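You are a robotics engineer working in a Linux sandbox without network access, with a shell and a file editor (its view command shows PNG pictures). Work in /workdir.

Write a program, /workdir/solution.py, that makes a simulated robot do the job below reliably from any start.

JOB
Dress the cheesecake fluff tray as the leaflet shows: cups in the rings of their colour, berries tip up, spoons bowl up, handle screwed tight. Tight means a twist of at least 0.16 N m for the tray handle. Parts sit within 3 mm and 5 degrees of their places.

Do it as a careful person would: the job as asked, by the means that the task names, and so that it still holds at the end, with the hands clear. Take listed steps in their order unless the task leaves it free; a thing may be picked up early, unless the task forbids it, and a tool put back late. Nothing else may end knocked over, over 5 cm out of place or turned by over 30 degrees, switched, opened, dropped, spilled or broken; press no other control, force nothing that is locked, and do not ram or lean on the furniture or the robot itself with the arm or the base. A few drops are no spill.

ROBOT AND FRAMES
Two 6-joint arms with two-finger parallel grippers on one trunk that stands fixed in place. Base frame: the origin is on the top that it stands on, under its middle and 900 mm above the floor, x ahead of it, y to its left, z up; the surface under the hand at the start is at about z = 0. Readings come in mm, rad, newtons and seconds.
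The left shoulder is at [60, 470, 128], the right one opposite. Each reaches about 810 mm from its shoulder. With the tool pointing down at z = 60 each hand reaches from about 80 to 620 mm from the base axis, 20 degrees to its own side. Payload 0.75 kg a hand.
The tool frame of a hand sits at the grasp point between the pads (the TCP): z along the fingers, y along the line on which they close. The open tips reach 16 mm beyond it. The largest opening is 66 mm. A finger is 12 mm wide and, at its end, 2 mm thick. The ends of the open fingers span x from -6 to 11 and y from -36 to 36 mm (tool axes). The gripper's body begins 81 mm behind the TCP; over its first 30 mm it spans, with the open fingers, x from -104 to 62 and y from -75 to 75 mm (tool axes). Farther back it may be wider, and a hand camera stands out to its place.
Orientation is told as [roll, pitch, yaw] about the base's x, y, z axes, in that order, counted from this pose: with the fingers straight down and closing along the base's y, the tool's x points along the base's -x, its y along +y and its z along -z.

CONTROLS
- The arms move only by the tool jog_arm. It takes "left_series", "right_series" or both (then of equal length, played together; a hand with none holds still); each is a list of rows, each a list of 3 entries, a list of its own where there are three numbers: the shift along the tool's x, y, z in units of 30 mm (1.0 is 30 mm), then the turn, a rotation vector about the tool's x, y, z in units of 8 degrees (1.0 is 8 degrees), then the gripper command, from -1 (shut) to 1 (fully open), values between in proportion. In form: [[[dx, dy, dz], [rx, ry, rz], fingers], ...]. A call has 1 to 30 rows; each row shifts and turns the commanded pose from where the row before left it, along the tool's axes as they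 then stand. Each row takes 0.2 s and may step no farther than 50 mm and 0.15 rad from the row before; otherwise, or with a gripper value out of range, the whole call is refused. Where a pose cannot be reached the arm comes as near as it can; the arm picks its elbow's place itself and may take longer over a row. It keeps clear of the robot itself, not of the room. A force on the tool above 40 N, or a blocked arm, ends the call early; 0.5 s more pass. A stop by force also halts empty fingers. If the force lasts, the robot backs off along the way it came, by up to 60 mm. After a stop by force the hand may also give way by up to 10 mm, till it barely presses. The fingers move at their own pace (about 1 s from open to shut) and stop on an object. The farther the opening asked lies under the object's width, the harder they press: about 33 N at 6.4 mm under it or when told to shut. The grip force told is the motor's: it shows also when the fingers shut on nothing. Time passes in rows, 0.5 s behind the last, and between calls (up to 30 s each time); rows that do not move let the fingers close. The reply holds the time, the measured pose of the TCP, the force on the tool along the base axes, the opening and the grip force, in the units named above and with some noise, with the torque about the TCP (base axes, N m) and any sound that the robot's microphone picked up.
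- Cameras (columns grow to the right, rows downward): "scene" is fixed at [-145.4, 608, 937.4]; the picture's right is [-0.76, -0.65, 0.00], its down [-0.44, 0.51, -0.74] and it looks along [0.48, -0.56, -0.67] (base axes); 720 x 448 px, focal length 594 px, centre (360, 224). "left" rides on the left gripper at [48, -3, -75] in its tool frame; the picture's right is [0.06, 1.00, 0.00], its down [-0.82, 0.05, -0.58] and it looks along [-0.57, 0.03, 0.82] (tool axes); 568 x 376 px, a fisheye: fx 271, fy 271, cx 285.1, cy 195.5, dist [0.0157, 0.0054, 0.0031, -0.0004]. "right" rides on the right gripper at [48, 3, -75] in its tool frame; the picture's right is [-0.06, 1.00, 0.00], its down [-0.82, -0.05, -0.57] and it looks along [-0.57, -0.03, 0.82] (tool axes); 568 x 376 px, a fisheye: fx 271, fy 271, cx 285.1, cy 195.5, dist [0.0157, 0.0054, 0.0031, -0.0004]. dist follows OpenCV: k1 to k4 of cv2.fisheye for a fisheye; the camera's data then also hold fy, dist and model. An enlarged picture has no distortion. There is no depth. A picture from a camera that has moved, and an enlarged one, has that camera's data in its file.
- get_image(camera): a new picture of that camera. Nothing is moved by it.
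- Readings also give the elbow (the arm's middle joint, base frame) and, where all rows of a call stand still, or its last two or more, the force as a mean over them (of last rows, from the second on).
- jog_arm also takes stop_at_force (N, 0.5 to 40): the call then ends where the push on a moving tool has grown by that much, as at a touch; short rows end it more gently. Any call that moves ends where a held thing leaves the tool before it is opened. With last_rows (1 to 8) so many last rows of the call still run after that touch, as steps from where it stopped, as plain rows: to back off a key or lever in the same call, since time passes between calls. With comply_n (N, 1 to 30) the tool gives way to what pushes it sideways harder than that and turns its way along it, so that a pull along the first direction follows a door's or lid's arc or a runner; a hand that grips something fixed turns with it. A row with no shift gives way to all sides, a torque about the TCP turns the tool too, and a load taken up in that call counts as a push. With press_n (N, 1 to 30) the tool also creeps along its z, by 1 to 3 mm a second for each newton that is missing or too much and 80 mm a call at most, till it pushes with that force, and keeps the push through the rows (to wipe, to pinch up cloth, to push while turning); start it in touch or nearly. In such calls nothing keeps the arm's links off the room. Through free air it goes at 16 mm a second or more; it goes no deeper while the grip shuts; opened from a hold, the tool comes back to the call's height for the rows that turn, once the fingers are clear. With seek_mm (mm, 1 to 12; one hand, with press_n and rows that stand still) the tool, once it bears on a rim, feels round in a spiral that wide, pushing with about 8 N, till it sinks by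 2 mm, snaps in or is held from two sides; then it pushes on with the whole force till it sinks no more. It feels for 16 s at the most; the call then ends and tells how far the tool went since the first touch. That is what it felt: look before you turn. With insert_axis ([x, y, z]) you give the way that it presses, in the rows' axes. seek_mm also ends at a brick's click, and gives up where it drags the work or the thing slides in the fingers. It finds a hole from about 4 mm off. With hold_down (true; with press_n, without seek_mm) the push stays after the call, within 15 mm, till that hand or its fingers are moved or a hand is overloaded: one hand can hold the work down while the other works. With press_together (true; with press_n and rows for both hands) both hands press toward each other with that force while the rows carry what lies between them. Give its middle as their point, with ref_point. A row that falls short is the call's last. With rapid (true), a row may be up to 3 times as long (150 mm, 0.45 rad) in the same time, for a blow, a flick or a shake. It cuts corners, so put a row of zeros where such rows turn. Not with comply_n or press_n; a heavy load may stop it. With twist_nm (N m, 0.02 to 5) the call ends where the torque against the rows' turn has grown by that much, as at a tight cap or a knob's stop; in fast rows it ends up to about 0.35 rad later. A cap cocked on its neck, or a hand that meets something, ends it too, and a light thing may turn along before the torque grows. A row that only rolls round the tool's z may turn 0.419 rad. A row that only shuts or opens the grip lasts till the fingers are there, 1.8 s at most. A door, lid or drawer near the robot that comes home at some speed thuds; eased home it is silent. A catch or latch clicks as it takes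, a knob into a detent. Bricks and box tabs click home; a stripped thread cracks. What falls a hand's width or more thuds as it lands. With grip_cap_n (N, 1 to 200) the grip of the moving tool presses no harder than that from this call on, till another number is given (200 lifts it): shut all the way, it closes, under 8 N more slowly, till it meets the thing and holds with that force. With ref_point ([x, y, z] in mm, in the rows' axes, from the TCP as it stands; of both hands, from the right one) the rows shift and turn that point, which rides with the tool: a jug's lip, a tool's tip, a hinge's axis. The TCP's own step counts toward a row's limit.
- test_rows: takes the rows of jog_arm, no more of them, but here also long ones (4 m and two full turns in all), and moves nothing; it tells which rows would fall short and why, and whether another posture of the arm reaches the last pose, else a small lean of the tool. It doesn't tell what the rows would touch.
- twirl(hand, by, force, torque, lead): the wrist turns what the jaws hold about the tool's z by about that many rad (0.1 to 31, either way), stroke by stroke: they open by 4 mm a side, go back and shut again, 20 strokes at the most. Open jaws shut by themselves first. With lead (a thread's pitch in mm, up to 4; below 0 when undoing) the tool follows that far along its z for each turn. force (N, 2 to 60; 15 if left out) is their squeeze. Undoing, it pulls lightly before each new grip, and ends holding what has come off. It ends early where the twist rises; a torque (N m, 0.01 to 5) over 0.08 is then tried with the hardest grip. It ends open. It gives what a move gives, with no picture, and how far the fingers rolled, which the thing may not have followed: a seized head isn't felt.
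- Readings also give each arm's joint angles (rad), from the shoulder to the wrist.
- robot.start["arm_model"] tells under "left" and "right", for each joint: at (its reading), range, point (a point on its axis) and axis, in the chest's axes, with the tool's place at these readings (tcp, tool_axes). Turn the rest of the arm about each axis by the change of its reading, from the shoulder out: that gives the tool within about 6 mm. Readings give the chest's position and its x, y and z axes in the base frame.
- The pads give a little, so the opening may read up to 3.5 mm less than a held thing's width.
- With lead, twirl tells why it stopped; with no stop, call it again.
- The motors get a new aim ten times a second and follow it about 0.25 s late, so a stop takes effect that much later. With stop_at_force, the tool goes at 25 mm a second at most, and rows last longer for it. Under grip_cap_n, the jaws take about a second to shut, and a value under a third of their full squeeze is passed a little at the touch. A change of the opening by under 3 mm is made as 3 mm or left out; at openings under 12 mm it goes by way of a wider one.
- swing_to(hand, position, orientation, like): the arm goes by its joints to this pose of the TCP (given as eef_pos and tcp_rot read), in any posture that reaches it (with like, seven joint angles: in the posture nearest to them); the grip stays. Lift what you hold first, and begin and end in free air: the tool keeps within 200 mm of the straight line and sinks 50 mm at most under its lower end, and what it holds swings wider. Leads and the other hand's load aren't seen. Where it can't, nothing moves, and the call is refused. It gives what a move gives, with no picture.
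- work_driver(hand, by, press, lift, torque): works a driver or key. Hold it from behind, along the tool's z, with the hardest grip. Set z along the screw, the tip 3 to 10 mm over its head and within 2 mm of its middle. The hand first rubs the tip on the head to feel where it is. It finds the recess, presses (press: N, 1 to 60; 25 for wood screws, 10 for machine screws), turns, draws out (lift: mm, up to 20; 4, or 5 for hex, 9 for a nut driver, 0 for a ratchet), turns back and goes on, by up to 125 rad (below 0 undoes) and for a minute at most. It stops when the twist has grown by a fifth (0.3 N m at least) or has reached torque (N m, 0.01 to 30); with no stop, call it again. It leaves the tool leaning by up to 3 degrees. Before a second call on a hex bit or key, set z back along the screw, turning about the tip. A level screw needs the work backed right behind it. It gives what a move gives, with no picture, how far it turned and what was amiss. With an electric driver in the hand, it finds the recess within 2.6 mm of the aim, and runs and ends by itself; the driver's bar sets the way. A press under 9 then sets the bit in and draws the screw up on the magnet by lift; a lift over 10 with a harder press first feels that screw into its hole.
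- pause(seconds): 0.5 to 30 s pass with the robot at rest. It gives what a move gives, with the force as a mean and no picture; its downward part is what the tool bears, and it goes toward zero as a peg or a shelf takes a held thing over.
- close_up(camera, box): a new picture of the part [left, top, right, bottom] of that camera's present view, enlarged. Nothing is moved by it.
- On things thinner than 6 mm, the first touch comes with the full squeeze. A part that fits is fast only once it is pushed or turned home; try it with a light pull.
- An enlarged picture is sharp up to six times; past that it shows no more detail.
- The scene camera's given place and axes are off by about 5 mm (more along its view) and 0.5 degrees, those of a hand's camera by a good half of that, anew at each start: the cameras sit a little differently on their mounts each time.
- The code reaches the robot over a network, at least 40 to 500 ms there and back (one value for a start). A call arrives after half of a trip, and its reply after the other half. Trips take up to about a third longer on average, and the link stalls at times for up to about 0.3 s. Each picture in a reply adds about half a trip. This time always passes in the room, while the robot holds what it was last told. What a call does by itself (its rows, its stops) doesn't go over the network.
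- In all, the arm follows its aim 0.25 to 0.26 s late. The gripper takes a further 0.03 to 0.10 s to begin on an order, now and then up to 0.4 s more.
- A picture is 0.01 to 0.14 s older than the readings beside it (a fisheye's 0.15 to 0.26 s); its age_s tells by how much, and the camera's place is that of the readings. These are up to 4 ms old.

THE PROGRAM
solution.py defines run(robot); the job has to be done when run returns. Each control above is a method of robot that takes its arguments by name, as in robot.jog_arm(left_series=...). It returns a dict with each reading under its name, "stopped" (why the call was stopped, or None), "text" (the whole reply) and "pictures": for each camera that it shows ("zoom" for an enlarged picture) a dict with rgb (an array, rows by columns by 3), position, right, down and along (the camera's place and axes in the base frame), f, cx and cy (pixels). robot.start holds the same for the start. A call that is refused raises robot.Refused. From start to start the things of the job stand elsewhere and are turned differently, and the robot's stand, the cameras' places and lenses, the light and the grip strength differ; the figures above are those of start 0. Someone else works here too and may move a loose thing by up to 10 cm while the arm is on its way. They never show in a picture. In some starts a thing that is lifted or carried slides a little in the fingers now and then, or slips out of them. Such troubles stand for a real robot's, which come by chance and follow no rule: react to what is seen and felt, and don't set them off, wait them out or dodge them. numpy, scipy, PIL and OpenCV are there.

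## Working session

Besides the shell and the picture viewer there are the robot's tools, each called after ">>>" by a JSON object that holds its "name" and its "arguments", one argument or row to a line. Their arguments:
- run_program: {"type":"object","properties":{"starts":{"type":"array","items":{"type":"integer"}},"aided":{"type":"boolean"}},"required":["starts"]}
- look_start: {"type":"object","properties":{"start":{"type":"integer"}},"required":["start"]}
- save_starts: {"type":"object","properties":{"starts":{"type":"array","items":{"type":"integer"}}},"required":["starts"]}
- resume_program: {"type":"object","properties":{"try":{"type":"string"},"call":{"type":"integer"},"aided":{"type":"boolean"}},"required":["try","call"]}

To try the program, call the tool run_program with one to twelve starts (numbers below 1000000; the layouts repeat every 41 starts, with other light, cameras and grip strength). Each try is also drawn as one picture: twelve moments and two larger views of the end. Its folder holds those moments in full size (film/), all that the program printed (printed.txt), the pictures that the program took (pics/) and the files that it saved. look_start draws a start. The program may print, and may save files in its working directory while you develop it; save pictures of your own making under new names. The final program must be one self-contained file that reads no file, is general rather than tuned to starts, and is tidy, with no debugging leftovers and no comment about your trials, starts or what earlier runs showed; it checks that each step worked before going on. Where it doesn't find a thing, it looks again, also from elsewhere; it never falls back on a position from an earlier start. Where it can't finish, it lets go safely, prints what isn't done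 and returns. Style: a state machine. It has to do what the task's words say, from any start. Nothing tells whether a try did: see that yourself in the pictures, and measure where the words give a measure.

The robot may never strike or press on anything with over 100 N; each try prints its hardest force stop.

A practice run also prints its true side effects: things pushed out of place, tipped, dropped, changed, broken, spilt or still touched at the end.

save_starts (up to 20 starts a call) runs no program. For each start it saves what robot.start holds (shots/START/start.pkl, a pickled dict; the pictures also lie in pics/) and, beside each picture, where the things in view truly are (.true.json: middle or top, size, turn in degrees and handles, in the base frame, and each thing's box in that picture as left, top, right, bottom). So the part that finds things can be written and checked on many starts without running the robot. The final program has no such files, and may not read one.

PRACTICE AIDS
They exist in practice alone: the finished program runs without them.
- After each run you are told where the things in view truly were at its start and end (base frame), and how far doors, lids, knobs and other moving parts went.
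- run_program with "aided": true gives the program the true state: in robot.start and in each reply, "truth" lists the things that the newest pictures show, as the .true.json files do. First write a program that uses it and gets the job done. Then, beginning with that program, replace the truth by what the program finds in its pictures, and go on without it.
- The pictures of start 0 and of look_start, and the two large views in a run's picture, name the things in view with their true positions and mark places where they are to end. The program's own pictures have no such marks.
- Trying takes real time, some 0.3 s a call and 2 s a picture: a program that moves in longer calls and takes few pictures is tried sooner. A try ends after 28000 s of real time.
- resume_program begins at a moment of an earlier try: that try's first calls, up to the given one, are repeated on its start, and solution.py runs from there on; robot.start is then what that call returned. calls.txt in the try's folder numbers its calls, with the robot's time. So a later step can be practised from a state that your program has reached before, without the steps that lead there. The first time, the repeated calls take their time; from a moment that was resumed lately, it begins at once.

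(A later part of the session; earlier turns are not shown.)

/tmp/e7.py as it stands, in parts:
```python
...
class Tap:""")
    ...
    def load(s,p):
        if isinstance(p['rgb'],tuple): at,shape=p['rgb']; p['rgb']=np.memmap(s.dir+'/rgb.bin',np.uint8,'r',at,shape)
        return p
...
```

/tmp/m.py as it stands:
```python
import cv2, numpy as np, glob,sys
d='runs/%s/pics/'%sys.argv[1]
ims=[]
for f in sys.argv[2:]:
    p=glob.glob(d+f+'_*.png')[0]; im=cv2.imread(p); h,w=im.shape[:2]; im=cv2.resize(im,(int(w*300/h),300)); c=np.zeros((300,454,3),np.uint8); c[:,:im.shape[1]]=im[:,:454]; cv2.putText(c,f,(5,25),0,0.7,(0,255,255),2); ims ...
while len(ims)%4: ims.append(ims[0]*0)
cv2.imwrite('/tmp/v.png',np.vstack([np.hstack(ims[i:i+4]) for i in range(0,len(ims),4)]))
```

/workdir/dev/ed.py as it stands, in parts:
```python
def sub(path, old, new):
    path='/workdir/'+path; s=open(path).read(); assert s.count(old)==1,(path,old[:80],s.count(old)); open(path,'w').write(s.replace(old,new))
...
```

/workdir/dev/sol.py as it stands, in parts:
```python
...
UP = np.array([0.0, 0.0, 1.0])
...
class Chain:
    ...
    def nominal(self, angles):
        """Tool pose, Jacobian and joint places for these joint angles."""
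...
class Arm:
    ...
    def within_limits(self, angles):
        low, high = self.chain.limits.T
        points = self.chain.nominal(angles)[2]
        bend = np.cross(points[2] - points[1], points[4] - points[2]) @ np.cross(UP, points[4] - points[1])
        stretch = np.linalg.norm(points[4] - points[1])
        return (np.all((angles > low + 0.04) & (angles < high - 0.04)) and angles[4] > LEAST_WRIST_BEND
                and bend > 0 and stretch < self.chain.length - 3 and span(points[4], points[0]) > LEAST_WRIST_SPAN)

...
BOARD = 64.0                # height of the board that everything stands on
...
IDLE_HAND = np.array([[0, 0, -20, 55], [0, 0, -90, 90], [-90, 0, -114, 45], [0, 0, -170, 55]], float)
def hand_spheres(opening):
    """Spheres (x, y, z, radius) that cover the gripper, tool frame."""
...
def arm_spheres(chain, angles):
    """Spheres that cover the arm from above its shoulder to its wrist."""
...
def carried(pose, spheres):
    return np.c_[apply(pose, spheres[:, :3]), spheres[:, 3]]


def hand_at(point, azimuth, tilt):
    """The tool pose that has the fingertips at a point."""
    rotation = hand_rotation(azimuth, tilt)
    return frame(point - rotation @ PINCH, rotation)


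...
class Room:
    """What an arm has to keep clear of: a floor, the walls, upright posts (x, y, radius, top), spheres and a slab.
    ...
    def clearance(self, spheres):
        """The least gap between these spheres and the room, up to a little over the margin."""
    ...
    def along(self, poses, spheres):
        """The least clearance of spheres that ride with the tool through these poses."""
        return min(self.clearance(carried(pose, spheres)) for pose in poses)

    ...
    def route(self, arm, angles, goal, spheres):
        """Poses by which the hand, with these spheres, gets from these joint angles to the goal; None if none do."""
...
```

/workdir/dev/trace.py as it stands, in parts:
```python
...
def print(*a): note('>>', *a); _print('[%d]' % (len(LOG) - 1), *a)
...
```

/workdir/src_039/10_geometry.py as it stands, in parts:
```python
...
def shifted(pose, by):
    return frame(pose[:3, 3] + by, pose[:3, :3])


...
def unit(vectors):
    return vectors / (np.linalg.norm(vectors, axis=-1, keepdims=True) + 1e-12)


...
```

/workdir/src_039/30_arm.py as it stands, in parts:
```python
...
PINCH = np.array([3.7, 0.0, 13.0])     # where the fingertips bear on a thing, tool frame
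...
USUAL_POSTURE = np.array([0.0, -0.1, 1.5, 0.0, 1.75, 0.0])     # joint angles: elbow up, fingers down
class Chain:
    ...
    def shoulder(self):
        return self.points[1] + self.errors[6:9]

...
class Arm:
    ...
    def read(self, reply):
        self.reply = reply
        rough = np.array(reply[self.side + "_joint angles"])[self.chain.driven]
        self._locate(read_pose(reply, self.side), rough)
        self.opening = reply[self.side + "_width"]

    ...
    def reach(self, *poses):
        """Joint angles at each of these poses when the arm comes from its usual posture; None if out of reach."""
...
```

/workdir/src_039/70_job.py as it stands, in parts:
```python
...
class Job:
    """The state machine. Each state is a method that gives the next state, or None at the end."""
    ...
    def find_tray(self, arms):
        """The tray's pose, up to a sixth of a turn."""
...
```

```bash
cd /workdir; sed -n 1,72p src/30_arm.py; sed -n 155,315p src/30_arm.py; sed -n 1,150p src/50_room.py; sed -n 1,175p src/70_job.py
```

```text
# ---------------------------------------------------------------- the arms

PINCH = np.array([3.7, 0.0, 13.0])     # where the fingertips bear on a thing, tool frame
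FULL_OPENING = 65.9
WRIST_TO_TCP = 200.0
LEAST_WRIST_BEND = 0.33                # a straighter wrist cannot follow its rows
LEAST_WRIST_SPAN = 30.0                # nor can one that is nearer to the shoulder's upright axis
USUAL_POSTURE = np.array([0.0, -0.1, 1.5, 0.0, 1.75, 0.0])     # joint angles: elbow up, fingers down


class Chain:
    """An arm as its motors see it, and the errors by which the real arm differs from that."""

    # joint zeros, base shift and turn, camera shift and turn, bending under the hand's weight
    EXPECTED = np.r_[0.02, 0.01, 0.015, 0.05, 0.04, 0.04, 15, 15, 8, 0.008, 0.008, 0.1,
                     2.5, 2.5, 2.5, 0.005, 0.005, 0.005, 1e-6, 0.002, 0.003, 0.006, 0.006, 1e-6]

    def __init__(self, start, side):
        model = start["arm_model"][side]
        self.driven = [i for i, axis in enumerate(model["axis"]) if np.any(axis)]
        chest = np.array(start[side + "_eef_pos"]) - model["tcp"]
        self.rest = np.array(model["at"])[self.driven]
        self.limits = np.array(model["range"])[self.driven]
        self.points = np.array(model["point"])[self.driven] + chest
        self.axes = unit(np.array(model["axis"])[self.driven])
        self.tool = frame(model["tcp"] + chest, orthonormal(model["tool_axes"]))
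        self.mount = invert(read_pose(start, side)) @ camera_frame(start["pictures"][side])
        self.length = np.linalg.norm(np.diff(self.points[[1, 2, 4]], axis=0), axis=1).sum()
        self.errors = np.zeros(len(self.EXPECTED))

    def nominal(self, angles):
        """Tool pose, Jacobian and joint places for these joint angles."""
        pose, axes, points = np.eye(4), np.empty((6, 3)), np.empty((6, 3))
        for i in range(6):
            axes[i], points[i] = pose[:3, :3] @ self.axes[i], apply(pose, self.points[i])
            turn = rot(self.axes[i] * (angles[i] - self.rest[i]))
            pose = pose @ frame(self.points[i] - turn @ self.points[i], turn)
        pose = pose @ self.tool
        return pose, np.vstack([np.cross(axes, pose[:3, 3] - points).T, axes.T]), points

    def weight_torques(self, angles):
        pose, jacobian, _ = self.nominal(angles)
        return -0.01 * (lever(-125 * pose[:3, 2]) @ jacobian)[2]

    def real(self, angles):
        """As nominal, for the arm with its errors."""
        bent = angles + self.errors[:6] + self.errors[18:] * self.weight_torques(angles)
        pose, jacobian, points = self.nominal(bent)
        base = nudge(frame(self.points[1]), self.errors[6:12]) @ frame(-self.points[1])
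        return base @ pose, np.kron(np.eye(2), base[:3, :3]) @ jacobian, apply(base, points)

    @property
    def shoulder(self):
        return self.points[1] + self.errors[6:9]

    def strain(self, pose):
        """How far the arm has to stretch for a tool pose; 1 is as far as it can."""
        return np.linalg.norm(apply(pose, [0, 0, -WRIST_TO_TCP]) - self.shoulder) / (self.length - 6)

    def real_mount(self):
        return nudge(self.mount, self.errors[12:18])

    def solve(self, target, angles, model):
        """The joint angles near these at which the model has the target pose, or None."""
        for _ in range(40):
            pose, jacobian, _ = model(angles)
            step = np.linalg.solve(jacobian, difference(target, pose))
            largest = np.abs(step).max()
            angles = angles + step * min(1.0, 0.25 / (largest + 1e-12))
            if largest < 2e-4:
                return angles
        return None


class Arm:
    """Moves one hand to real poses and takes its pictures."""

    def __init__(self, robot, side):
        self.robot, self.side = robot, side
        self.chain = Chain(robot.start, side)
        self.friction = Friction(self.chain)
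        self.lens = View(robot.start["pictures"][side], np.eye(4))
        self.sign = 1 if side == "left" else -1
        self.grip = 1.0
        self.cast = np.zeros(3)     # the colour cast that is taken out of its camera's pictures
        self.angles = self.chain.rest
        self.read(robot.start)
        self.command = self.angles.copy()

    def read(self, reply):
        self.reply = reply
        rough = np.array(reply[self.side + "_joint angles"])[self.chain.driven]
        self._locate(read_pose(reply, self.side), rough)
        self.opening = reply[self.side + "_width"]

    def _locate(self, pose, rough):
        exact = self.chain.solve(pose, rough, self.chain.nominal)
        self.angles = exact if exact is not None and np.abs(exact - rough).max() < 0.05 else rough

    @property
    def pose(self):
        return self.chain.real(self.angles)[0]

    def _view(self, take):
        """The view that a call gives; a grainy picture is averaged with one or two more."""
        pictures = [take()]
        pictures += [take() for level in (2.0, 2.6) if grain(pictures[0]["rgb"]) > level]
        self._locate(camera_frame(pictures[-1]) @ invert(self.chain.mount), self.angles)
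        view = View(pictures[-1], None)
        view.rgb = np.float32(np.mean([one["rgb"] for one in pictures], 0) * np.exp(self.cast.max() - self.cast))
        view.angles, view.opening = self.angles, self.opening
        return self.posed(view)

    def posed(self, view):
        """A view of this arm's with the poses of its hand and camera as the arm's model now has them."""
        view.hand = self.chain.real(view.angles)[0]
        view.pose = view.hand @ self.chain.real_mount()
        return view

    def look(self):
        return self._view(lambda: self.robot.get_image(camera=self.side)["pictures"][self.side])

    def look_at(self, points, margin=12):
        """An enlarged picture of what lies round these points."""
        self.lens.pose = self.pose @ self.chain.real_mount()
        pixels = self.lens.project(np.atleast_2d(points))
        half = np.clip(np.ptp(pixels, axis=0).max() / 2 + margin, 45, self.lens.size.min() / 2 - 1)
        middle = np.clip((pixels.min(0) + pixels.max(0)) / 2, half, self.lens.size - half)
        box = [int(v) for v in np.r_[middle - half, middle + half]]
        return self._view(lambda: self.robot.close_up(camera=self.side, box=box)["pictures"]["zoom"])

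    def trace(self, poses, stride=25.0, angles=None):
        """Joint angles along straight lines through the poses, easing off at the end; None if out of reach."""
        angles = self.angles if angles is None else angles
        here, path = self.chain.real(angles)[0], []
        for goal in poses:
            change = difference(goal, here)
            length = max(np.linalg.norm(change[:3]), 250 * np.linalg.norm(change[3:]), 1e-6)
            marks = list(np.linspace(0, 1, int(np.ceil(length / stride)) + 1)[1:])
            if goal is poses[-1] and length / len(marks) > 6:
                marks.insert(-1, 1 - 0.3 / len(marks))
            for mark in marks:
                angles = self.chain.solve(nudge(here, change * mark), angles, self.chain.real)
                if angles is None or not self.within_limits(angles):
                    return None
                path.append(angles)
            here = goal
        return path

    def within_limits(self, angles):
        low, high = self.chain.limits.T
        points = self.chain.nominal(angles)[2]
        bend = np.cross(points[2] - points[1], points[4] - points[2]) @ np.cross(UP, points[4] - points[1])
        stretch = np.linalg.norm(points[4] - points[1])
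        return (np.all((angles > low + 0.04) & (angles < high - 0.04)) and angles[4] > LEAST_WRIST_BEND
                and bend > 0 and stretch < self.chain.length - 3 and span(points[4], points[0]) > LEAST_WRIST_SPAN)

    def reach(self, *poses):
        """Joint angles at each of these poses when the arm comes from its usual posture; None if out of reach."""
        if any(self.chain.strain(pose) > 0.99 for pose in poses):
            return None
        angles, postures = USUAL_POSTURE.copy(), []
        angles[0] = self.chain.axes[0, 2] * bearing(apply(poses[0], [0, 0, -WRIST_TO_TCP]) - self.chain.shoulder)
        for pose in poses:
            path = self.trace([pose], 70.0, angles)
            if path is None:
                return None
            angles = path[-1]
            postures.append(angles)
        return postures

    def _rows(self, commands):
        """Rows for jog_arm, and the joint command that each ends at."""
        rows, ends, waiting = [], [self.command], list(commands)
        while waiting:
            step = invert(self.chain.nominal(ends[-1])[0]) @ self.chain.nominal(waiting[0])[0]
            shift, turn = step[:3, 3], rotvec(step[:3, :3])
            if np.linalg.norm(shift) > 47 or np.linalg.norm(turn) > 0.14:
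                waiting.insert(0, (ends[-1] + waiting[0]) / 2)
            else:
                rows.append([(shift / 30).tolist(), (np.degrees(turn) / 8).tolist(), self.grip])
                ends.append(waiting.pop(0))
        return rows, ends[1:]

    def _jog(self, rows, **options):
        self.read(self.robot.jog_arm(**{self.side + "_series": rows}, **options))
        if self.reply["stopped"] or "out of reach" in self.reply["text"]:
            self.command = self.angles.copy()
            self.friction.forget_offset(self.pose[:3, 3])
            raise Trouble("the %s arm was %s" % (self.side, self.reply["stopped"] or "short of its aim"))

    def move(self, *poses, stride=25.0, free=True):
        """Moves through the poses with each joint's lag added; free tells that nothing is touched on the way."""
        path = self.trace(poses, stride)
        if path is None:
            raise OutOfReach("the %s arm cannot reach a pose it needs" % self.side)
        previous = turned = self.angles
        side = self.friction.side(previous, self.command - previous)
        commands = []
        for angles in path:
            step = angles - previous
            turned = np.where(step * side < 0, previous, turned)
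            side = np.clip(side + step / 0.0006, -1, 1)
            commands.append(angles + self.friction.lag(angles, side))
            previous = angles
        rows, ends = self._rows(commands + commands[-1:])
        for first in range(0, len(rows), 30):
            self._jog(rows[first:first + 30])
            self.command = ends[min(first + 30, len(rows)) - 1]
        if free:
            self.friction.learn(self.angles, self.command - self.angles, side, previous - turned)

    def miss(self, target, point=PINCH):
        """How far a point of the tool frame lies from where the target pose would put it."""
        return apply(self.pose, point) - apply(target, point)

    def aimed(self, target, point=PINCH):
        """The pose that puts a point of the tool frame where the target does, and leaves a slight lean as it is."""
        turn = difference(self.pose, target)[3:]
        rotation = rot(turn * min(1.0, 0.012 / (np.linalg.norm(turn) + 1e-9))) @ target[:3, :3]
        return frame(apply(target, point) - rotation @ point, rotation)

    def settle(self, target, point=PINCH, within=(0.7, 0.7, 1.5), tries=6, free=True):
        """Corrects in small steps till the point of the tool frame is where the target pose puts it."""
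        for attempt in range(tries):
            if np.linalg.norm(self.miss(target, point) / within) < 1 + 0.12 * attempt:
                break
            self.move(self.aimed(target, point), free=free)

    def set_opening(self, opening, force=200):
        self.grip = float(np.clip(2 * opening / FULL_OPENING - 1, -1, 1))
        self._jog([[[0, 0, 0], [0, 0, 0], self.grip]] * 3, grip_cap_n=force)

# ---------------------------------------------------------------- keeping clear

BACK_WALL, SIDE_WALL = 545.0, 640.0    # the room left to the arms: ahead of the robot and to either side
WAY_MARGIN = 11.0                      # clearance kept on the way, mm
IDLE_HAND = np.array([[0, 0, -20, 55], [0, 0, -90, 90], [-90, 0, -114, 45], [0, 0, -170, 55]], float)


def hand_spheres(opening):
    """Spheres (x, y, z, radius) that cover the gripper, tool frame."""
    spheres = []
    for depth in (0, 5, 11, 18, 26, 35, 45, 55, 66, 78):
        xs = np.linspace(-0.8 - 0.4 * min(depth, 68), 9.2 + 0.26 * min(depth, 68), 2 + depth // 15)
        ys = opening / 2 + np.linspace(0.1 * depth, 1.7 + 0.48 * depth, 2 + depth // 25)
        spheres += [(x, side * y, 15.3 - depth, 0.3) for x in xs for y in ys for side in (-1, 1)]
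    spheres += [(x, y, -82, 11) for x in (-10, 10) for y in range(-68, 69, 17)]
    spheres += [(50, 0, -84, 14), (32, 0, -92, 14), (0, 0, -125, 42), (0, 0, -160, 42), (0, 0, -200, 42)]
    spheres += [(x, 0, -114, 32) for x in (-45, -75, -102)]
    return np.array(spheres, float)


def arm_spheres(chain, angles):
    """Spheres that cover the arm from above its shoulder to its wrist."""
    joints = chain.real(angles)[2]
    shares = np.linspace(0, 1, 8)[:, None]
    centres = np.vstack([joints[1] + (0.5 + shares / 2) * (joints[2] - joints[1]),
                         joints[2] + shares * (joints[4] - joints[2])])
    return np.c_[centres, np.full(len(centres), 42.0)]


def carried(pose, spheres):
    return np.c_[apply(pose, spheres[:, :3]), spheres[:, 3]]


def hand_at(point, azimuth, tilt):
    """The tool pose that has the fingertips at a point."""
    rotation = hand_rotation(azimuth, tilt)
    return frame(point - rotation @ PINCH, rotation)


def between(start, goal, stride):
    change = difference(goal, start)
    steps = int(max(np.linalg.norm(change[:3]), 150 * np.linalg.norm(change[3:])) / stride) + 1
    return [nudge(start, change * share) for share in np.linspace(0, 1, steps + 1)]


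def overlap(discs, spheres, gap):
    """Which discs (x, y, radius) come within a gap of the box that holds the spheres in plan."""
    low, high = (spheres[:, :2] - spheres[:, 3:]).min(0), (spheres[:, :2] + spheres[:, 3:]).max(0)
    return np.all((discs[:, :2] + discs[:, 2:] + gap > low) & (discs[:, :2] - discs[:, 2:] - gap < high), 1)


class Room:
    """What an arm has to keep clear of: a floor, the walls, upright posts (x, y, radius, top), spheres and a slab.

    The slab is given by the pose of the middle of its top and its half sizes.
    """

    def __init__(self, floor, posts=(), spheres=(), slab=None):
        self.floor, self.slab = floor, slab
        self.posts = np.reshape(posts, (-1, 4)).astype(float)
        self.spheres = np.reshape(spheres, (-1, 4)).astype(float)

    def clearance(self, spheres):
        """The least gap between these spheres and the room, up to a little over the margin."""
        centres, radii = spheres[:, :3], spheres[:, 3]
        x, y, z = centres.T
        gap = min(WAY_MARGIN + 2, (z - radii).min() - self.floor, SIDE_WALL - (np.abs(y) + radii).max(),
                  BACK_WALL + (0.25 * (z - BOARD) - x - radii).min())
        if self.slab:
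            local = apply(invert(self.slab[0]), centres)
            beyond = np.c_[np.abs(local[:, :2]) - self.slab[1], local[:, 2]]
            gap = (np.linalg.norm(np.maximum(beyond, 0), axis=1) - radii).min(initial=gap)
        low = z - radii < self.posts[:, 3].max(initial=0) + gap
        if low.any():
            x, y, z, radius = spheres[low].T[..., None]
            near = (self.posts[:, 3] + gap > (z - radius).min()) & overlap(self.posts[:, :3], spheres[low], gap)
            px, py, girth, top = self.posts[near].T
            beside, above = np.hypot(x - px, y - py) - girth, z - top
            apart = np.where((beside > 0) & (above > 0), np.hypot(beside, above), np.maximum(beside, above))
            gap = (apart - radius).min(initial=gap)
        near = self.spheres[overlap(self.spheres[:, [0, 1, 3]], spheres, gap)]
        return float((cdist(centres, near[:, :3]) - radii[:, None] - near[:, 3]).min(initial=gap))

    def along(self, poses, spheres):
        """The least clearance of spheres that ride with the tool through these poses."""
        return min(self.clearance(carried(pose, spheres)) for pose in poses)

    def admits(self, arm, path):
        """Whether there is a path of joint angles and the arm's links are clear all along it."""
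        return path is not None and all(self.clearance(arm_spheres(arm.chain, angles)) > 0 for angles in path)

    def route(self, arm, angles, goal, spheres):
        """Poses by which the hand, with these spheres, gets from these joint angles to the goal; None if none do."""
        start = arm.chain.real(angles)[0]
        ends = [(pose[:3, 3], self.along([pose], spheres) - 1.0) for pose in (start, goal)]
        posture = arm.reach(goal)
        if ends[1][1] < -1 or not self.admits(arm, posture):
            return None

        def clear(pose):
            need = min([WAY_MARGIN] + [gap + np.linalg.norm((pose[:3, 3] - end) * [0.15, 0.15, 0.04])
                                       for end, gap in ends])
            return self.along([pose], spheres) >= need

        def passable(*poses):
            return all(clear(step) for stride in (45.0, 10.0)
                       for a, b in zip(poses, poses[1:]) for step in between(a, b, stride))

        def gates(end):
            """Poses above an end, some drawn in toward the shoulder or pushed out, that lead straight to it."""
            inward = unit((arm.chain.shoulder - end[:3, 3]) * [1, 1, 0])
            poses = [shifted(end, rise * UP + back * inward)
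                     for rise in (0, 12, 25, 40, 55, 70, 90, 115, 145, 180) for back in (0, 30, 70, -40)]
            return [end] + [pose for pose in poses[1:] if arm.chain.strain(pose) < 0.995 and passable(end, pose)]

        def ways():
            yield [start, goal]
            sideways = np.cross(UP, unit((goal - start)[:3, 3] * [1, 1, 0]))
            halfway = arm.chain.real((angles + posture[0]) / 2)[0][:3, :3]
            far_round, options = abs(posture[0][5] - angles[5]) > 2.2, []
            for first, last, detour in product(gates(start), gates(goal), (0, 50, -50, 120, -120)):
                legs = np.linalg.norm(np.diff([pose[:3, 3] for pose in (start, first, last, goal)], axis=0), axis=1)
                options.append((legs @ [1.5, 1, 1.5] + 1.5 * abs(detour), first, detour, last))
            for _, first, detour, last in sorted(options, key=lambda option: option[0]):
                middle = frame((first + last)[:3, 3] / 2 + detour * sideways, halfway)
                yield [first] + [middle] * bool(detour or far_round) + [last]

        for way in islice((way for way in ways() if passable(*way)), 150):
            poses = [pose for pose in way if pose is not start and pose is not goal] + [goal]
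            if self.admits(arm, arm.trace(poses, angles=angles)):
                return poses
        return None

    def postures(self, arm, choices, opening, way_in):
        """Of (penalty, tool pose, ...) choices, those that the arm can take by their way in, the best first."""
        spheres, rated = hand_spheres(opening), []
        for choice in choices:
            penalty, pose = choice[:2]
            askew = abs(wrap(bearing(facing(pose)) - bearing(pose[:3, 3] - arm.chain.shoulder)))
            if askew < 2.9 and arm.chain.strain(pose) < 0.99 and self.along([pose], spheres) > 2:
                way = way_in(pose)
                gap = self.along([step for a, b in zip(way, way[1:]) for step in between(a, b, 13.0)], spheres)
                strain = max(0.0, max(arm.chain.strain(step) for step in way) - 0.94)
                if gap > 2:
                    rated.append((min(gap, 9) - 100 * strain - 1.5 * askew - 15 * (askew > 1.9) - penalty, way, choice))
        for _, way, choice in sorted(rated, key=lambda entry: -entry[0]):
            if self.admits(arm, arm.reach(*way)):
                yield choice


# ---------------------------------------------------------------- the job

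class Job:
    """The state machine. Each state is a method that gives the next state, or None at the end."""

    SURVEYS = 3
    ATTEMPTS = 14       # tries with one part
    SEARCHES = 8        # searches in a row for one part
    INSPECTIONS = 16
    TROUBLES = 60
    LIGHT_STROKES, STROKES = 11, 30
    TWISTS = 0.24, 0.21, 0.18   # N m that end the first, second and later firm strokes; a weak grip slips sooner
    # azimuth from the arm's side and tilt of the hand in degrees, its distance back and its height
    SURVEY_POSES = [(0, 0, 0, 250), (90, 0, 40, 220), (55, 15, 60, 220), (90, 30, 50, 200), (30, 30, 40, 200),
                    (55, 45, 20, 190), (140, 0, 0, 220), (200, -25, 0, 240), (120, 0, 20, 220), (55, 20, 70, 260)]

    def __init__(self, robot):
        self.robot = robot
        self.arms = [Arm(robot, "right"), Arm(robot, "left")]
        self.table = None
        self.part = self.seat = None    # the part being handled and its seat; no seat while it is set aside
        self.grasp = self.goal = None   # the tool's pose on the part, and the part's pose where it is to go
        self.held = None                # the part's pose on the tool while it is held
        self.cone = None                # the hand's swing round the handle
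        self.barred = set()             # (seat, part) for which there is no way as things stand
        self.errands = []               # parts to be put on free places, in this order, before anything else
        self.unseen = set()             # the kinds of part that were handled since the last inspection
        self.troubles = []              # the kinds of all that went wrong so far
        self.surveys = self.inspections = self.strokes = self.replans = 0
        self.engaged = False            # whether the working hand is down at its part
        self.tray_confirmed = self.tight = False

    def run(self):
        state = self.survey
        while state:
            try:
                state = state()
            except Exception as trouble:    # whatever goes wrong, the hands are to end empty and clear
                print("In %s: %s." % (state.__name__, trouble))
                self.troubles.append(type(trouble))
                worn_out = len(self.troubles) >= self.TROUBLES
                state = None if state == self.finish else self.finish if worn_out else self.recover
        self.report()

    # ---- moving about

    def other(self, arm):
        return self.arms[arm is self.arms[0]]

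    def by_distance(self, point):
        return sorted(self.arms, key=lambda arm: span(arm.chain.shoulder, point))

    def try_go(self, arm, goal):
        """Moves the hand, with what it holds, clear of everything to a pose. Tells whether there was a way."""
        spheres, load, other = hand_spheres(arm.opening), [], self.other(arm)
        if self.held is not None:
            load = [self.part]
            if arm is self.part.arm:
                spheres = np.vstack([spheres, carried(self.held, self.part.spheres())])
        body = np.vstack([carried(other.pose, IDLE_HAND), arm_spheres(other.chain, other.angles)])
        if self.table and self.table.parts:
            room = self.table.room(*load, spheres=body)
        else:
            room = Room(BOARD + 95, spheres=body)
        poses = room.route(arm, arm.angles, goal, spheres)
        if poses:
            arm.move(*poses)
        return bool(poses)

    def go(self, arm, goal):
        if not self.try_go(arm, goal):
            raise Trouble("no clear way for the %s hand" % arm.side)

    def park(self, arm):
        pose = hand_at(np.array([300.0, arm.sign * 370.0, 300.0]), -0.4 * arm.sign, 0.0)
        if span(arm.pose[:3, 3], pose[:3, 3]) > 20 or arm.pose[2, 3] < 280:
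            self.go(arm, pose)

    def call_in(self, arm):
        """Sends the other arm out of this one's way."""
        self.park(self.other(arm))

    def face(self, arm, point, turn, slant, distance):
        """Turns a hand's camera on a point, at this slant or as near to it as the arm reaches. Tells if it could.

        turn is the azimuth from the line between the shoulder and the point; angles are in degrees.
        """
        self.call_in(arm)
        azimuth = bearing(point - arm.chain.shoulder) + arm.sign * np.radians(turn)
        return any(self.try_go(arm, vantage(arm, point, azimuth, np.radians(slant + more), distance + farther))
                   for more in (0, 7, 14, 22, 30) for farther in (0, 45))

    def watch(self, arm, point, stations):
        """Pictures of a point from those stations (turn, slant, distance) that can be reached."""
        return [arm.look() for station in stations if self.face(arm, point, *station)]

    # ---- getting to know the place

    def survey(self):
        """Finds the tray, calibrates each arm on it and takes stock of the parts on that arm's side."""
        self.table, self.surveys = None, self.surveys + 1
        tray, sightings, views = self.find_tray(self.arms), {}, {}
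        for arm in self.arms:
            sightings[arm], views[arm] = self.sight_from_all_round(arm, tray)
            tray = self.calibrate(sightings, views, tray)
        overviews = {arm: self.overview(arm, tray, [(-30, 240), (70, 320), (-30, 330)]) for arm in self.arms[::-1]}
        self.table = Table(tray, [arm.posed(view) for arm in self.arms for view in views[arm] + overviews[arm]])
        for kind in (Cup, Berry, Handle, Spoon):
            self.take_stock(kind, overviews)
        if len(self.table.parts) < len(self.table.seats) and self.surveys < self.SURVEYS:
            return self.survey
        return self.choose

    def find_tray(self, arms):
        """The tray's pose, up to a sixth of a turn."""
        for (x, y), arm in product([(320, 0), (320, 130), (320, -130), (400, 0), (320, 260), (320, -260)], arms):
            if self.face(arm, np.array([x, y, DECK]), 20, 15, 280):
                view = arm.look()
                pose = spot_tray(view)
                if pose is not None:
                    pose, _, share = measure_tray(view, pose)
                    if share > 0.45:
                        return frame(view.hit(view.project(pose[:3, 3]), DECK), upright(pose)[:3, :3])
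        raise Trouble("the tray is not to be seen")

    def sight_from_all_round(self, arm, tray):
        """Sightings of the tray from many postures of an arm, and the pictures taken for them."""
        self.call_in(arm)
        sightings, views = [], []
        for azimuth, tilt, back, height in self.SURVEY_POSES:
            azimuth = -arm.sign * np.radians(azimuth)
            place = np.array([tray[0, 3] - 20, tray[1, 3] + arm.sign * 50, height]) - heading(azimuth) * back
            inward = unit((arm.chain.shoulder - place) * [1, 1, 0])
            if not any(self.try_go(arm, frame(place + more * inward, hand_rotation(azimuth, np.radians(tilt))))
                       for more in (0, 35, 70)):
                continue
            views.append(arm.look())
            rough = spot_tray(views[-1])
            rough = tray if rough is None else turned_like(rough, tray)
            seen, information, share = measure_tray(views[-1], rough)
            if share > 0.45:
                arm.cast = arm.cast + colour_cast(views[-1], seen) / (len(sightings) + 1)
                sightings.append(sighting(views[-1], tray, seen, information))
                arm.chain.calibrate(sightings, None)
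        if len(sightings) < 5:
            raise Trouble("the %s camera saw too little of the tray" % arm.side)
        return sightings, views

    def calibrate(self, sightings, views, tray):
        """Fits the arms' errors to their sightings. Gives the tray's pose when the shoulders are where they belong."""
        seen, due = ([arm.chain.shoulder * [1, 1, 0] for arm in sightings],
                     [arm.chain.points[1] * [1, 1, 0] for arm in sightings])
        turn = rot(UP * (bearing(due[-1] - due[0]) - bearing(seen[-1] - seen[0])))
        move = frame(np.mean(due, 0), turn) @ frame(-np.mean(seen, 0))
        for arm in sightings:
            sightings[arm] = [(angles, move @ pose, weight) for angles, pose, weight in sightings[arm]]
            misfits = arm.chain.calibrate(sightings[arm], fit_fingers(views[arm], arm.chain.mount))
            if np.sum(misfits > 6) > 1:
                raise Trouble("the %s camera's views of the tray disagree" % arm.side)
        return move @ tray

    def overview(self, arm, tray, places):
        """Pictures of the arm's side of the board from places (ahead, aside) of the tray."""
        self.call_in(arm)
        places = [np.array([tray[0, 3] + ahead, tray[1, 3] + arm.sign * aside, 320]) for ahead, aside in places]
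        return [arm.look() for place in places
                if any(self.try_go(arm, frame(place - [back, 0, 0], hand_rotation(0.0, np.radians(tilt))))
                       for back, tilt in ((0, -10), (20, -3), (45, 5)))]

    def take_stock(self, kind, overviews):
        """Adds the parts of one kind to the table, with more pictures from elsewhere while some are missing."""
        table, found = self.table, []
        for more in ([], [(20, 190), (60, 260)], [(-90, 280), (20, 400)]):
            for arm, views in overviews.items():
                views += self.overview(arm, table.tray, more) if more else []
```

```bash
cd /workdir; cat runs/039_start6083/calls.txt | head; python3 - <<'E'
import pickle
s=pickle.load(open('shots/6083/start.pkl','rb'))
for k,v in s.items():
    if k not in('pictures','arm_model','text'): print(k,v)
for j in s['arm_model']['left']['joints'] if 'joints' in s['arm_model']['left'] else s['arm_model']['left']: print(j)
E
ls shots | tr '\n' ' '
```

```text
1 5.7 s jog_arm
stopped None
time 0.0
left_eef_pos [289.9, 30.3, 262.8]
left_tcp_rot [0.04, 0.021, -0.002]
left_contact_force [-0.1, -0.3, -0.9]
left_wrist_torque [0.23, 0.11, 0.02]
left_width 65.9
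left_grip_force 0.0
left_joint angles [1.089, 0.791, 0.0, 0.194, 0.0, 2.203, 1.086]
left_elbow [178.1, 243.9, 297.0]
right_eef_pos [318.6, -271.0, 281.3]
right_tcp_rot [-0.007, 0.007, 0.002]
right_contact_force [-0.3, -0.1, -0.1]
right_wrist_torque [-0.01, 0.02, 0.0]
right_width 65.9
right_grip_force 0.1
right_joint angles [0.656, -0.091, 0.0, 1.497, 0.0, 1.744, 0.653]
right_elbow [85.1, -450.0, 432.1]
chest position [-0.2, -0.0, 128.1]
chest axes [[1.0, -0.0002, 0.0], [0.0002, 1.0, 0.0], [0.0, 0.0, 1.0]]
at
range
point
axis
slides
tcp
tool_axes
0 1 10 11 12 13 14 15 16 17 18 19 2 20 205 206 207 208 209 21 210 211 212 213 214 215 216 217 218 219 22 220 221 222 223 224 225 226 227 228 229 23 230 231 232 233 234 235 24 246 247 248 249 25 250 251 252 253 254 255 256 257 258 259 26 260 261 262 263 264 265 266 267 268 269 27 270 271 272 273 274 28 29 3 30 4 5 6 6083 7 8 9 
```

```bash
cd /workdir; cat > dev/park1.py <<'E'
import pickle,sys,glob,numpy as np
from sol import *
class R: pass
for n in sys.argv[1:]:
    r=R(); r.start=pickle.load(open('shots/%s/start.pkl'%n,'rb'))
    j=Job(r)
    for arm in j.arms:
        a=arm.angles; ch=arm.chain
        p=ch.nominal(a)[2]
        st=np.linalg.norm(p[4]-p[1])
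        bend=np.cross(p[2]-p[1],p[4]-p[2])@np.cross(UP,p[4]-p[1])
        other=j.other(arm)
        body=np.vstack([carried(other.pose, IDLE_HAND), arm_spheres(other.chain, other.angles)])
        room=Room(BOARD+95,spheres=body)
        pose=hand_at(np.array([300.0, arm.sign * 370.0, 300.0]), -0.4 * arm.sign, 0.0)
        w=room.route(arm,a,pose,hand_spheres(arm.opening))
        ok=arm.within_limits(a)
        if len(sys.argv)<4 or w is None or not ok or ch.length-st<12:
            print(n,arm.side,'ok',ok,'slack %.1f'%(ch.length-st),'bend %.0f'%bend,a.round(2),'route',w is not None, 'clr %.0f %.0f'%(room.along([arm.pose],hand_spheres(66)),room.clearance(arm_spheres(ch,a))))
            if len(sys.argv)<4: print(ch.limits.T.round(2))
E
bash dev/p.sh dev/park1.py 6083 228; time bash dev/p.sh dev/park1.py $(ls shots); grep -n "def recover" -A45 src/70_job.py
```

```text
6083 right ok True slack 123.7 bend 29053874 [ 0.66 -0.09  1.5  -0.    1.74  0.65] route True clr 13 13
[[-3.05 -1.82  0.03 -3.05 -1.83 -3.05]
 [ 3.05  1.22  3.11  3.05  2.2   3.05]]
6083 left ok False slack 0.0 bend -92712 [1.09 0.79 0.19 0.   2.2  1.09] route False clr 13 11
[[-3.05 -1.82  0.03 -3.05 -1.83 -3.05]
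 [ 3.05  1.22  3.11  3.05  2.2   3.05]]
228 right ok True slack 114.4 bend 29808163 [ 0.55 -0.04  1.45 -0.    1.75  0.55] route True clr 13 13
[[-3.05 -1.82  0.03 -3.05 -1.83 -3.05]
 [ 3.05  1.22  3.11  3.05  2.2   3.05]]
228 left ok False slack 0.0 bend 362188 [1.09 0.76 0.2  0.   2.19 1.09] route True clr 13 13
[[-3.05 -1.82  0.03 -3.05 -1.83 -3.05]
 [ 3.05  1.22  3.11  3.05  2.2   3.05]]
12 left ok True slack 3.1 bend 8993701 [1.08 0.65 0.4  0.   2.1  1.08] route True clr 13 13
13 left ok True slack 7.5 bend 13767197 [ 1.08  0.59  0.51 -0.    2.05  1.08] route True clr 13 13
14 left ok False slack 1.1 bend 5374166 [1.09 0.7  0.31 0.   2.14 1.08] route True clr 13 13
15 left ok True slack 4.0 bend 10185274 [1.08 0.64 0.42 0.   2.09 1.08] route True clr 13 13
19 left ok True slack 5.0 bend 11396729 [1.08 0.62 0.45 0.   2.08 1.08] route True clr 13 13
20 left ok False slack 2.3 bend 7838995 [1.08 0.67 0.37 0.   2.12 1.08] route True clr 13 13
209 left ok False slack 0.0 bend 361896 [1.09 0.76 0.2  0.   2.19 1.09] route True clr 13 13
214 left ok True slack 8.8 bend 14799980 [1.08 0.58 0.54 0.   2.04 1.08] route True clr 13 13
215 left ok True slack 7.9 bend 14125214 [1.08 0.59 0.52 0.   2.05 1.08] route True clr 13 13
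217 left ok True slack 3.2 bend 9157642 [1.08 0.65 0.4  0.   2.1  1.08] route True clr 13 13
222 left ok True slack 6.9 bend 13305722 [1.08 0.6  0.5  0.   2.06 1.08] route True clr 13 13
227 left ok False slack 0.2 bend 2104579 [1.09 0.74 0.24 0.   2.18 1.09] route True clr 13 13
228 left ok False slack 0.0 bend 362188 [1.09 0.76 0.2  0.   2.19 1.09] route True clr 13 13
230 left ok True slack 3.2 bend 9173127 [1.08 0.65 0.4  0.   2.1  1.08] route True clr 13 13
232 left ok True slack 6.2 bend 12576822 [1.08 0.61 0.48 0.   2.06 1.08] route True clr 13 13
234 left ok True slack 8.4 bend 14551159 [1.08 0.58 0.53 0.   2.04 1.08] route True clr 13 13
235 left ok True slack 11.9 bend 17021417 [ 1.08  0.55  0.59 -0.    2.01  1.08] route True clr 13 13
247 left ok True slack 6.6 bend 12973721 [1.08 0.6  0.49 0.   2.06 1.08] route True clr 13 13
25 left ok False slack 1.9 bend 7097232 [1.08 0.68 0.35 0.   2.12 1.08] route True clr 13 13
258 left ok False slack 2.3 bend 7782079 [1.09 0.67 0.37 0.   2.12 1.08] route True clr 13 13
260 left ok True slack 7.3 bend 13633354 [1.08 0.6  0.51 0.   2.05 1.08] route True clr 13 13
273 left ok False slack 2.8 bend 8545355 [1.08 0.66 0.39 0.   2.11 1.08] route True clr 13 13
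30 left ok True slack 11.2 bend 16529495 [1.08 0.55 0.58 0.   2.02 1.07] route True clr 13 13
5 left ok True slack 6.6 bend 13035057 [1.08 0.6  0.49 0.   2.06 1.08] route True clr 13 13
6083 left ok False slack 0.0 bend -92712 [1.09 0.79 0.19 0.   2.2  1.09] route False clr 13 11
836:    def recover(self):
837-        """Backs away from whatever went wrong, and tries again."""
838-        if self.part is None:
839-            return self.survey if self.surveys < self.SURVEYS else self.choose if self.table else self.finish
840-        part, arm, trouble = self.part, self.part.arm, self.troubles[-1]
841-        if self.holds():
842-            part.attempts += 1
843-            if part.attempts > self.ATTEMPTS + 3:
844-                return self.let_go
845-            arm.move(shifted(arm.pose, UP * 15), stride=10, free=False)
846-            if self.seat and part.attempts > self.ATTEMPTS:
847-                return self.set_aside
848-            return {TrayMoved: self.locate_tray, OutOfReach: self.replan}.get(trouble, self.carry)
849-        at_tray = ((self.engaged or isinstance(part, Handle))
850-                   and span(arm.pose[:3, 3], self.table.tray[:3, 3]) < TRAY_RADIUS + part.shape.height)
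851-        if self.held is not None:
852-            now = arm.pose @ self.held
853-            back = (part.pose[:3, 3] - now[:3, 3]) * [1, 1, 0]
854-            part.pose, part.lost = shifted(now, unit(back) * min(60, np.linalg.norm(back))), True
855-        if self.engaged:
856-            self.open_and_withdraw()
857-        if trouble is TrayMoved:
858-            return self.locate_tray
859-        return self.inspect if at_tray and self.inspections < self.INSPECTIONS else self.choose
860-
861-    def finish(self):
862-        """Lets go of anything still held and takes the hands clear."""
863-        with suppress(Trouble):
864-            if self.held is not None:
865-                self.let_go()
866-            elif self.engaged:
867-                self.open_and_withdraw()
868-        for arm in self.arms:
869-            with suppress(Trouble):
870-                self.park(arm)
871-
872-    def report(self):
873-        seats = self.table.seats if self.table else []
874-        undone = [str(seat) for seat in seats if not seat.done] + ["tightening the handle"] * (not self.tight)
875-        print("Not done: %s." % ", ".join(undone if seats else ["anything"]) if undone else "The tray is dressed.")
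876-
877-
878-def run(robot):
879-    Job(robot).run()
real	0m6.877s
user	0m6.672s
sys	0m0.078s
```

```bash
cd /workdir; cat runs/039_start5069/printed.txt; python3 /tmp/m.py 039_start5069 904 911 912 915 916 933 1033 1040 1043 1057; grep -n "handle\|Handle" src/70_job.py | head -60
```

```text
The berry sits 3.3 mm off.
The berry sits 2.1 mm off.
The berry sits 2.1 mm off.
The berry sits 4.6 mm off.
The berry sits 1.7 mm off.
The berry sits 2.2 mm off.
The handle is not where it should be.
The handle is not where it should be.
In search: the right arm was short of its aim.
In search: the right arm was short of its aim.
The spoon sits 5.9 mm off.
The berry sits 6.6 mm off.
The berry sits 6.2 mm off.
The berry is not where it should be.
Not done: berry, handle, tightening the handle.
21:        self.part = self.seat = None    # the part being handled and its seat; no seat while it is set aside
24:        self.cone = None                # the hand's swing round the handle
27:        self.unseen = set()             # the kinds of part that were handled since the last inspection
108:        for kind in (Cup, Berry, Handle, Spoon):
224:        for kind in (Cup, Spoon, Berry, Handle):
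551:        self.strokes *= seat.kind is not Handle
593:        table, moves, views = self.table, [], {Cup: [], Spoon: [], Handle: []}
608:                    views[Cup if station[1] < 45 else Handle].append(view.moved(invert(seen)))
613:        views[Berry], views[Handle] = views[Cup], views[Handle] + views[Cup]
645:    # ---- the handle
648:        """Brings the open hand that best reaches it round the handle's knob."""
650:        self.unseen.add(Handle)
655:            raise Trouble("no hand can turn the handle")
672:        raise Trouble("the handle's knob is not between the fingers")
685:        """Turns the handle: with a light grip while it runs down its thread, then firmly till it is tight."""
690:            raise Trouble("the fingers did not close on the handle's knob")
849:        at_tray = ((self.engaged or isinstance(part, Handle))
874:        undone = [str(seat) for seat in seats if not seat.done] + ["tightening the handle"] * (not self.tight)
```

```bash
cd /workdir; cat > /tmp/e1.py <<'E'
import sys; sys.path.insert(0,'dev')
from ed import sub
sub('src/30_arm.py','''    def miss(self, target, point=PINCH):
''','''    def draw_in(self):
        """Swings an arm that is stretched straight, where rows cannot tell which way to bend it, toward its shoulder."""
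        points = self.chain.nominal(self.angles)[2]
        if np.linalg.norm(points[4] - points[1]) < self.chain.length - 1:
            return
        inward = 70 * unit((self.chain.shoulder - self.pose[:3, 3]) * [1, 1, 0])
        like = np.array(self.reply[self.side + "_joint angles"])
        like[self.chain.driven] = (self.reach(shifted(self.pose, inward)) or [USUAL_POSTURE])[0]
        self.read(self.robot.swing_to(hand=self.side, position=(self.reply[self.side + "_eef_pos"] + inward).tolist(),
                                      orientation=list(self.reply[self.side + "_tcp_rot"]), like=like.tolist()))
        self.command = self.angles.copy()

    def miss(self, target, point=PINCH):
''')
sub('src/70_job.py','''        tray, sightings, views = self.find_tray(self.arms), {}, {}
''','''        for arm in self.arms:
            arm.draw_in()
        tray, sightings, views = self.find_tray(self.arms), {}, {}
''')
E
python3 /tmp/e1.py; bash dev/build.sh; bash dev/p.sh dev/lint.py
for d in runs/039_*; do [ -d $d ] && echo $d $(stat -c %y $d/pics/$(ls -tr $d/pics | head -1) | cut -c12-19) $(stat -c %y $d/pics/$(ls -t $d/pics | head -1)| cut -c12-19) $(wc -l < $d/calls.txt); done; nproc
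sed -n 395,590p src/70_job.py
```

```text
undefined set()
unused [] []
attrs? set()
long [579]
runs/039_start1000 00:00:00 00:00:00 1479
runs/039_start1013 00:00:00 00:00:00 905
runs/039_start2027 00:00:00 00:00:00 869
runs/039_start3041 00:00:00 00:00:00 1093
runs/039_start4055 00:00:00 00:00:00 987
runs/039_start5069 00:00:00 00:00:00 1759
runs/039_start6083 00:00:00 00:00:00 1
runs/039_start7097 00:00:00 00:00:00 1062
runs/039_start8111 00:00:00 00:00:00 954
runs/039_start9125 00:00:00 00:00:00 1042
2
        stands = [stand for stand in table.stands if span(stand[1][:3, 3], pose[:3, 3]) < 6 and not part.tipped]
        if stands:
            others = [solid for solid in others if span(solid[1][:3, 3], pose[:3, 3]) > 6]
        pivot = frame(apply(pose, UP * part.waist * part.tipped))
        fit = Fit(view, [(part.shape, pose)] + stands, pivot, doubt, others)
        if fit.score > part.sure:
            pose = fit.pose @ invert(pivot) @ pose
            part.pose = frame(pose[:3, 3], part.pose[:3, :3]) if lean(pose) < np.radians(4) else pose
        return fit.score > part.sure

    def picture_of(self, pose):
        """A picture from the working hand of the part at this pose."""
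        arm = self.part.arm
        return arm.look() if isinstance(self.part, Cup) else arm.look_at(self.part.shape.corners(pose), 45)

    def sight_seat(self, seat, view, insist=False):
        """The move from where a seat is believed to where the working hand's camera sees it."""
        part, table = self.part, self.table
        spot = table.spot(seat)
        held = [(part.shape, part.pose if self.held is None else view.hand @ self.held)]
        seen = table.sight_tray(view, spot, part, held=held)
        if seen is None and insist:
            raise TrayMoved("the tray is not where it was")
        seen = np.eye(4) if seen is None else seen
        if seat.kind is Spoon:
            sleeve = frame(apply(seen, spot - UP * 0.5))
            others = [(shape, seen @ pose) for shape, pose in table.things(part)] + held
            view = part.arm.look_at(apply(sleeve, UP * SLEEVE.height))
            fit = Fit(view, [(SLEEVE, sleeve)], sleeve, covariance([0.8, 0.8, 0.2], 0.001), others)
            if fit.score > 0.4:
                seen = fit.pose @ invert(sleeve) @ seen
        return seen

    def grip(self):
        """Takes the part and lifts it; by very little if it only has to be shifted in its seat."""
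        part, arm = self.part, self.part.arm
        grasp, self.engaged, self.replans = part.pose @ self.grasp, True, 0
        arm.move(*part.way_in(grasp)[1:], stride=12)
        arm.settle(grasp, within=(0.7, 0.7, 1.2))
        if part.tipped and part.shape.flat:
            arm.move(shifted(grasp, -UP * 6), stride=3, free=False)
        arm.set_opening(0, part.force)
        held = invert(arm.pose) @ part.pose
        self.held = shifted(held, [0, -apply(held @ self.grasp, PINCH)[1], 0])
        slight = self.seat and self.seat.offset is not None
        if part.seat:
            part.seat.vacate()
        if not part.widths[0] < arm.opening < part.widths[1]:
            self.held = None
            self.lose(part)
            raise Trouble("the fingers did not close on the %s" % part.name)
        self.errands = [other for other in self.errands if other is not part]
        if slight:
            return self.touch_down
        arm.move(arm.aimed(shifted(grasp, UP * part.lift)), stride=10)
        return self.carry

    def holds(self):
        return self.held is not None and self.part.arm.opening > self.part.widths[0] / 2

    def check_hold(self):
        if not self.holds():
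            raise Trouble("the fingers do not hold the %s" % self.part.name)

    def carry(self):
        """Brings the part over its goal and aims it there, from high and again from low."""
        part, arm = self.part, self.part.arm
        self.check_hold()
        if not self.try_go(arm, shifted(self.goal, UP * part.over) @ invert(self.held)):
            return self.set_aside if self.seat else self.let_go
        if not self.seat:
            self.hold_at(part.over, (0.8, 0.8, 3.0))
            return self.let_go
        if not self.aim() and part.stands_alone:
            print("The %s is not in the fingers as it was taken." % part.name)
            return self.set_aside
        self.hold_at(part.low, (1.2, 1.2, 3.0))
        self.aim()
        return self.lower

    def aim(self):
        """Sees how the part sits in the fingers and where its seat lies. Tells whether the part was made out."""
        part, arm, seat = self.part, self.part.arm, self.seat
        self.check_hold()
        view = self.picture_of(arm.pose @ self.held)
        made_out = self.sight_held(view)
        if isinstance(part, Spoon):
            end = arm.look_at(apply(view.hand, self.held[:3, 3]))
            tilt = 5.0 if seat.blocked else 0.9
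            self.held = invert(end.hand) @ true_spoon(end, end.hand @ self.held, apply(end.hand, PINCH), tilt)
        seen = self.sight_seat(seat, view if isinstance(part, Cup) else arm.look(), not self.tray_confirmed)
        aside = part.probe * (0, 1, -1, 2, -2)[seat.blocked % 5] * facing(view.hand)
        self.goal = frame(apply(seen, self.table.spot(seat)) + seat.bias + aside, self.goal[:3, :3])
        return made_out

    def sight_held(self, view):
        """Corrects the part's pose in the fingers by a picture, twice if it has slid far. Tells if that shows it."""
        part, pinch, to_beat = self.part, frame(apply(view.hand, PINCH)), self.part.sure
        doubt = covariance(*part.slide, rot(UP * bearing(facing(view.hand))))
        for growth in (1.0, 2.5, 2.5):
            pose = view.hand @ self.held
            fit = Fit(view, [(part.shape, pose)], pinch, doubt * growth ** 2, self.table.solids(part))
            if fit.score > to_beat:
                to_beat, self.held = fit.score + 0.04, invert(view.hand) @ fit.pose @ invert(pinch) @ pose
                if np.linalg.norm((fit.pose - pinch)[:3, 3]) < 5:
                    break
        return to_beat > part.sure

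    def hold_at(self, height, within):
        """Brings the part's foot to rest at a height over its goal."""
        arm, foot = self.part.arm, self.held[:3, 3]
        target = shifted(self.goal, UP * height) @ invert(self.held)
        if np.linalg.norm(arm.miss(target, foot) / within) > 1:
            arm.move(arm.aimed(target, foot), stride=12)
            arm.settle(target, foot, within)

    def sink_to(self, height):
        """Lowers the part slowly toward a height over its goal. Tells how far above that it stays."""
        arm, foot = self.part.arm, self.held[:3, 3]
        target = shifted(self.goal, UP * height) @ invert(self.held)
        arm.move(arm.aimed(target, foot), stride=4.5, free=False)
        return arm.miss(target, foot)[2]

    def lower(self):
        """Lowers the part into its seat, and makes sure that it goes in. The hand follows where a sleeve leads it."""
        part = self.part
        self.hold_at(part.low, (0.6, 0.6, 2.5))
        for height in part.descent:
            if self.sink_to(height) > part.lag:
                self.seat.blocked += 1
                raise Trouble("the %s does not go into its seat" % part.name)
            if part.stand:
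                self.goal = shifted(self.goal, (part.arm.pose @ self.held - self.goal)[:3, 3] * [0.6, 0.6, 0])
        return self.touch_down

    def touch_down(self):
        """Trues the part up just over its place and sets it down; a berry again if the hand drifts on the way."""
        part, arm, foot = self.part, self.part.arm, self.held[:3, 3]
        put = shifted(self.goal, UP * part.descent[-1]) @ invert(self.held)
        for _ in range(3 if isinstance(part, Berry) else 1):
            arm.settle(put, foot, (0.5, 0.9, 2.5) if part.stand else (0.7, 0.7, 1.8), tries=4, free=False)
            for height in part.depth - (np.arange(4) * 3 if part.stand else np.arange(3) * 1.5):
                short = self.sink_to(height)
                if short > 1.6 if part.stand else height + short < 1.5:
                    break
            if span(apply(arm.pose, foot), self.goal[:3, 3]) < 0.9:
                break
        if part.stand:
            arm.move(shifted(arm.pose, -UP * 0.3), free=False)
        return self.release

    def release(self):
        part, seat = self.part, self.seat
        self.check_hold()
        part.pose = self.table.seated(seat, self.goal)
        seat.take(part)
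        seat.put = invert(self.table.tray) @ part.arm.pose @ self.held, invert(self.held)
        self.unseen.add(type(part))
        self.strokes *= seat.kind is not Handle
        self.open_and_withdraw()
        return self.check

    def open_and_withdraw(self):
        part, arm = self.part, self.part.arm
        self.held, self.engaged = None, False
        self.barred.clear()
        arm.set_opening(part.opening)
        arm.move(*part.way_in(arm.pose)[1::-1], stride=12)

    def check(self):
        """Looks whether the part sits as it should; if not it is taken up again."""
        part, seat = self.part, self.seat
        wide = part.arm.look()
        view = wide if isinstance(part, Cup) else self.picture_of(part.pose)
        score, _ = self.judge(seat, [view.moved(invert(self.sight_seat(seat, wide)))], bool(part.stand))
        if score < part.sure or isinstance(part, Berry) and not seat.done:
            self.lose(part)
        self.tray_confirmed = False
        return self.choose

    def judge(self, seat, views, closely):
        """Notes whether pictures in the tray's frame show a seat's part well placed.

        Gives the score of its fit and how much of it the pictures should show.
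        """
        part, table = seat.part, self.table
        place, others = table.seated(seat, part.pose), table.solids(part)
        pose = likeliest(views, part.shape, part.rests(place), others, 1.2)
        pose, score, shown = observe(views, [(part.shape, pose)], pose, covariance(*part.play), others, (0.4, 0.001))
        if score > part.sure:
            offset, standing = part.offset(pose, upright(place)), lean(pose) < np.radians(4.2)
            seat.mark(offset, (part.tolerance if closely else 7.0) * standing, closely and standing)
            if not part.stand and (closely or not seat.done):
                part.pose = upright(pose) if standing else pose
            if part.stand and not seat.done:
                seat.bias = np.clip(seat.bias + 0.5 * unit(offset), -1.2, 1.2)
```

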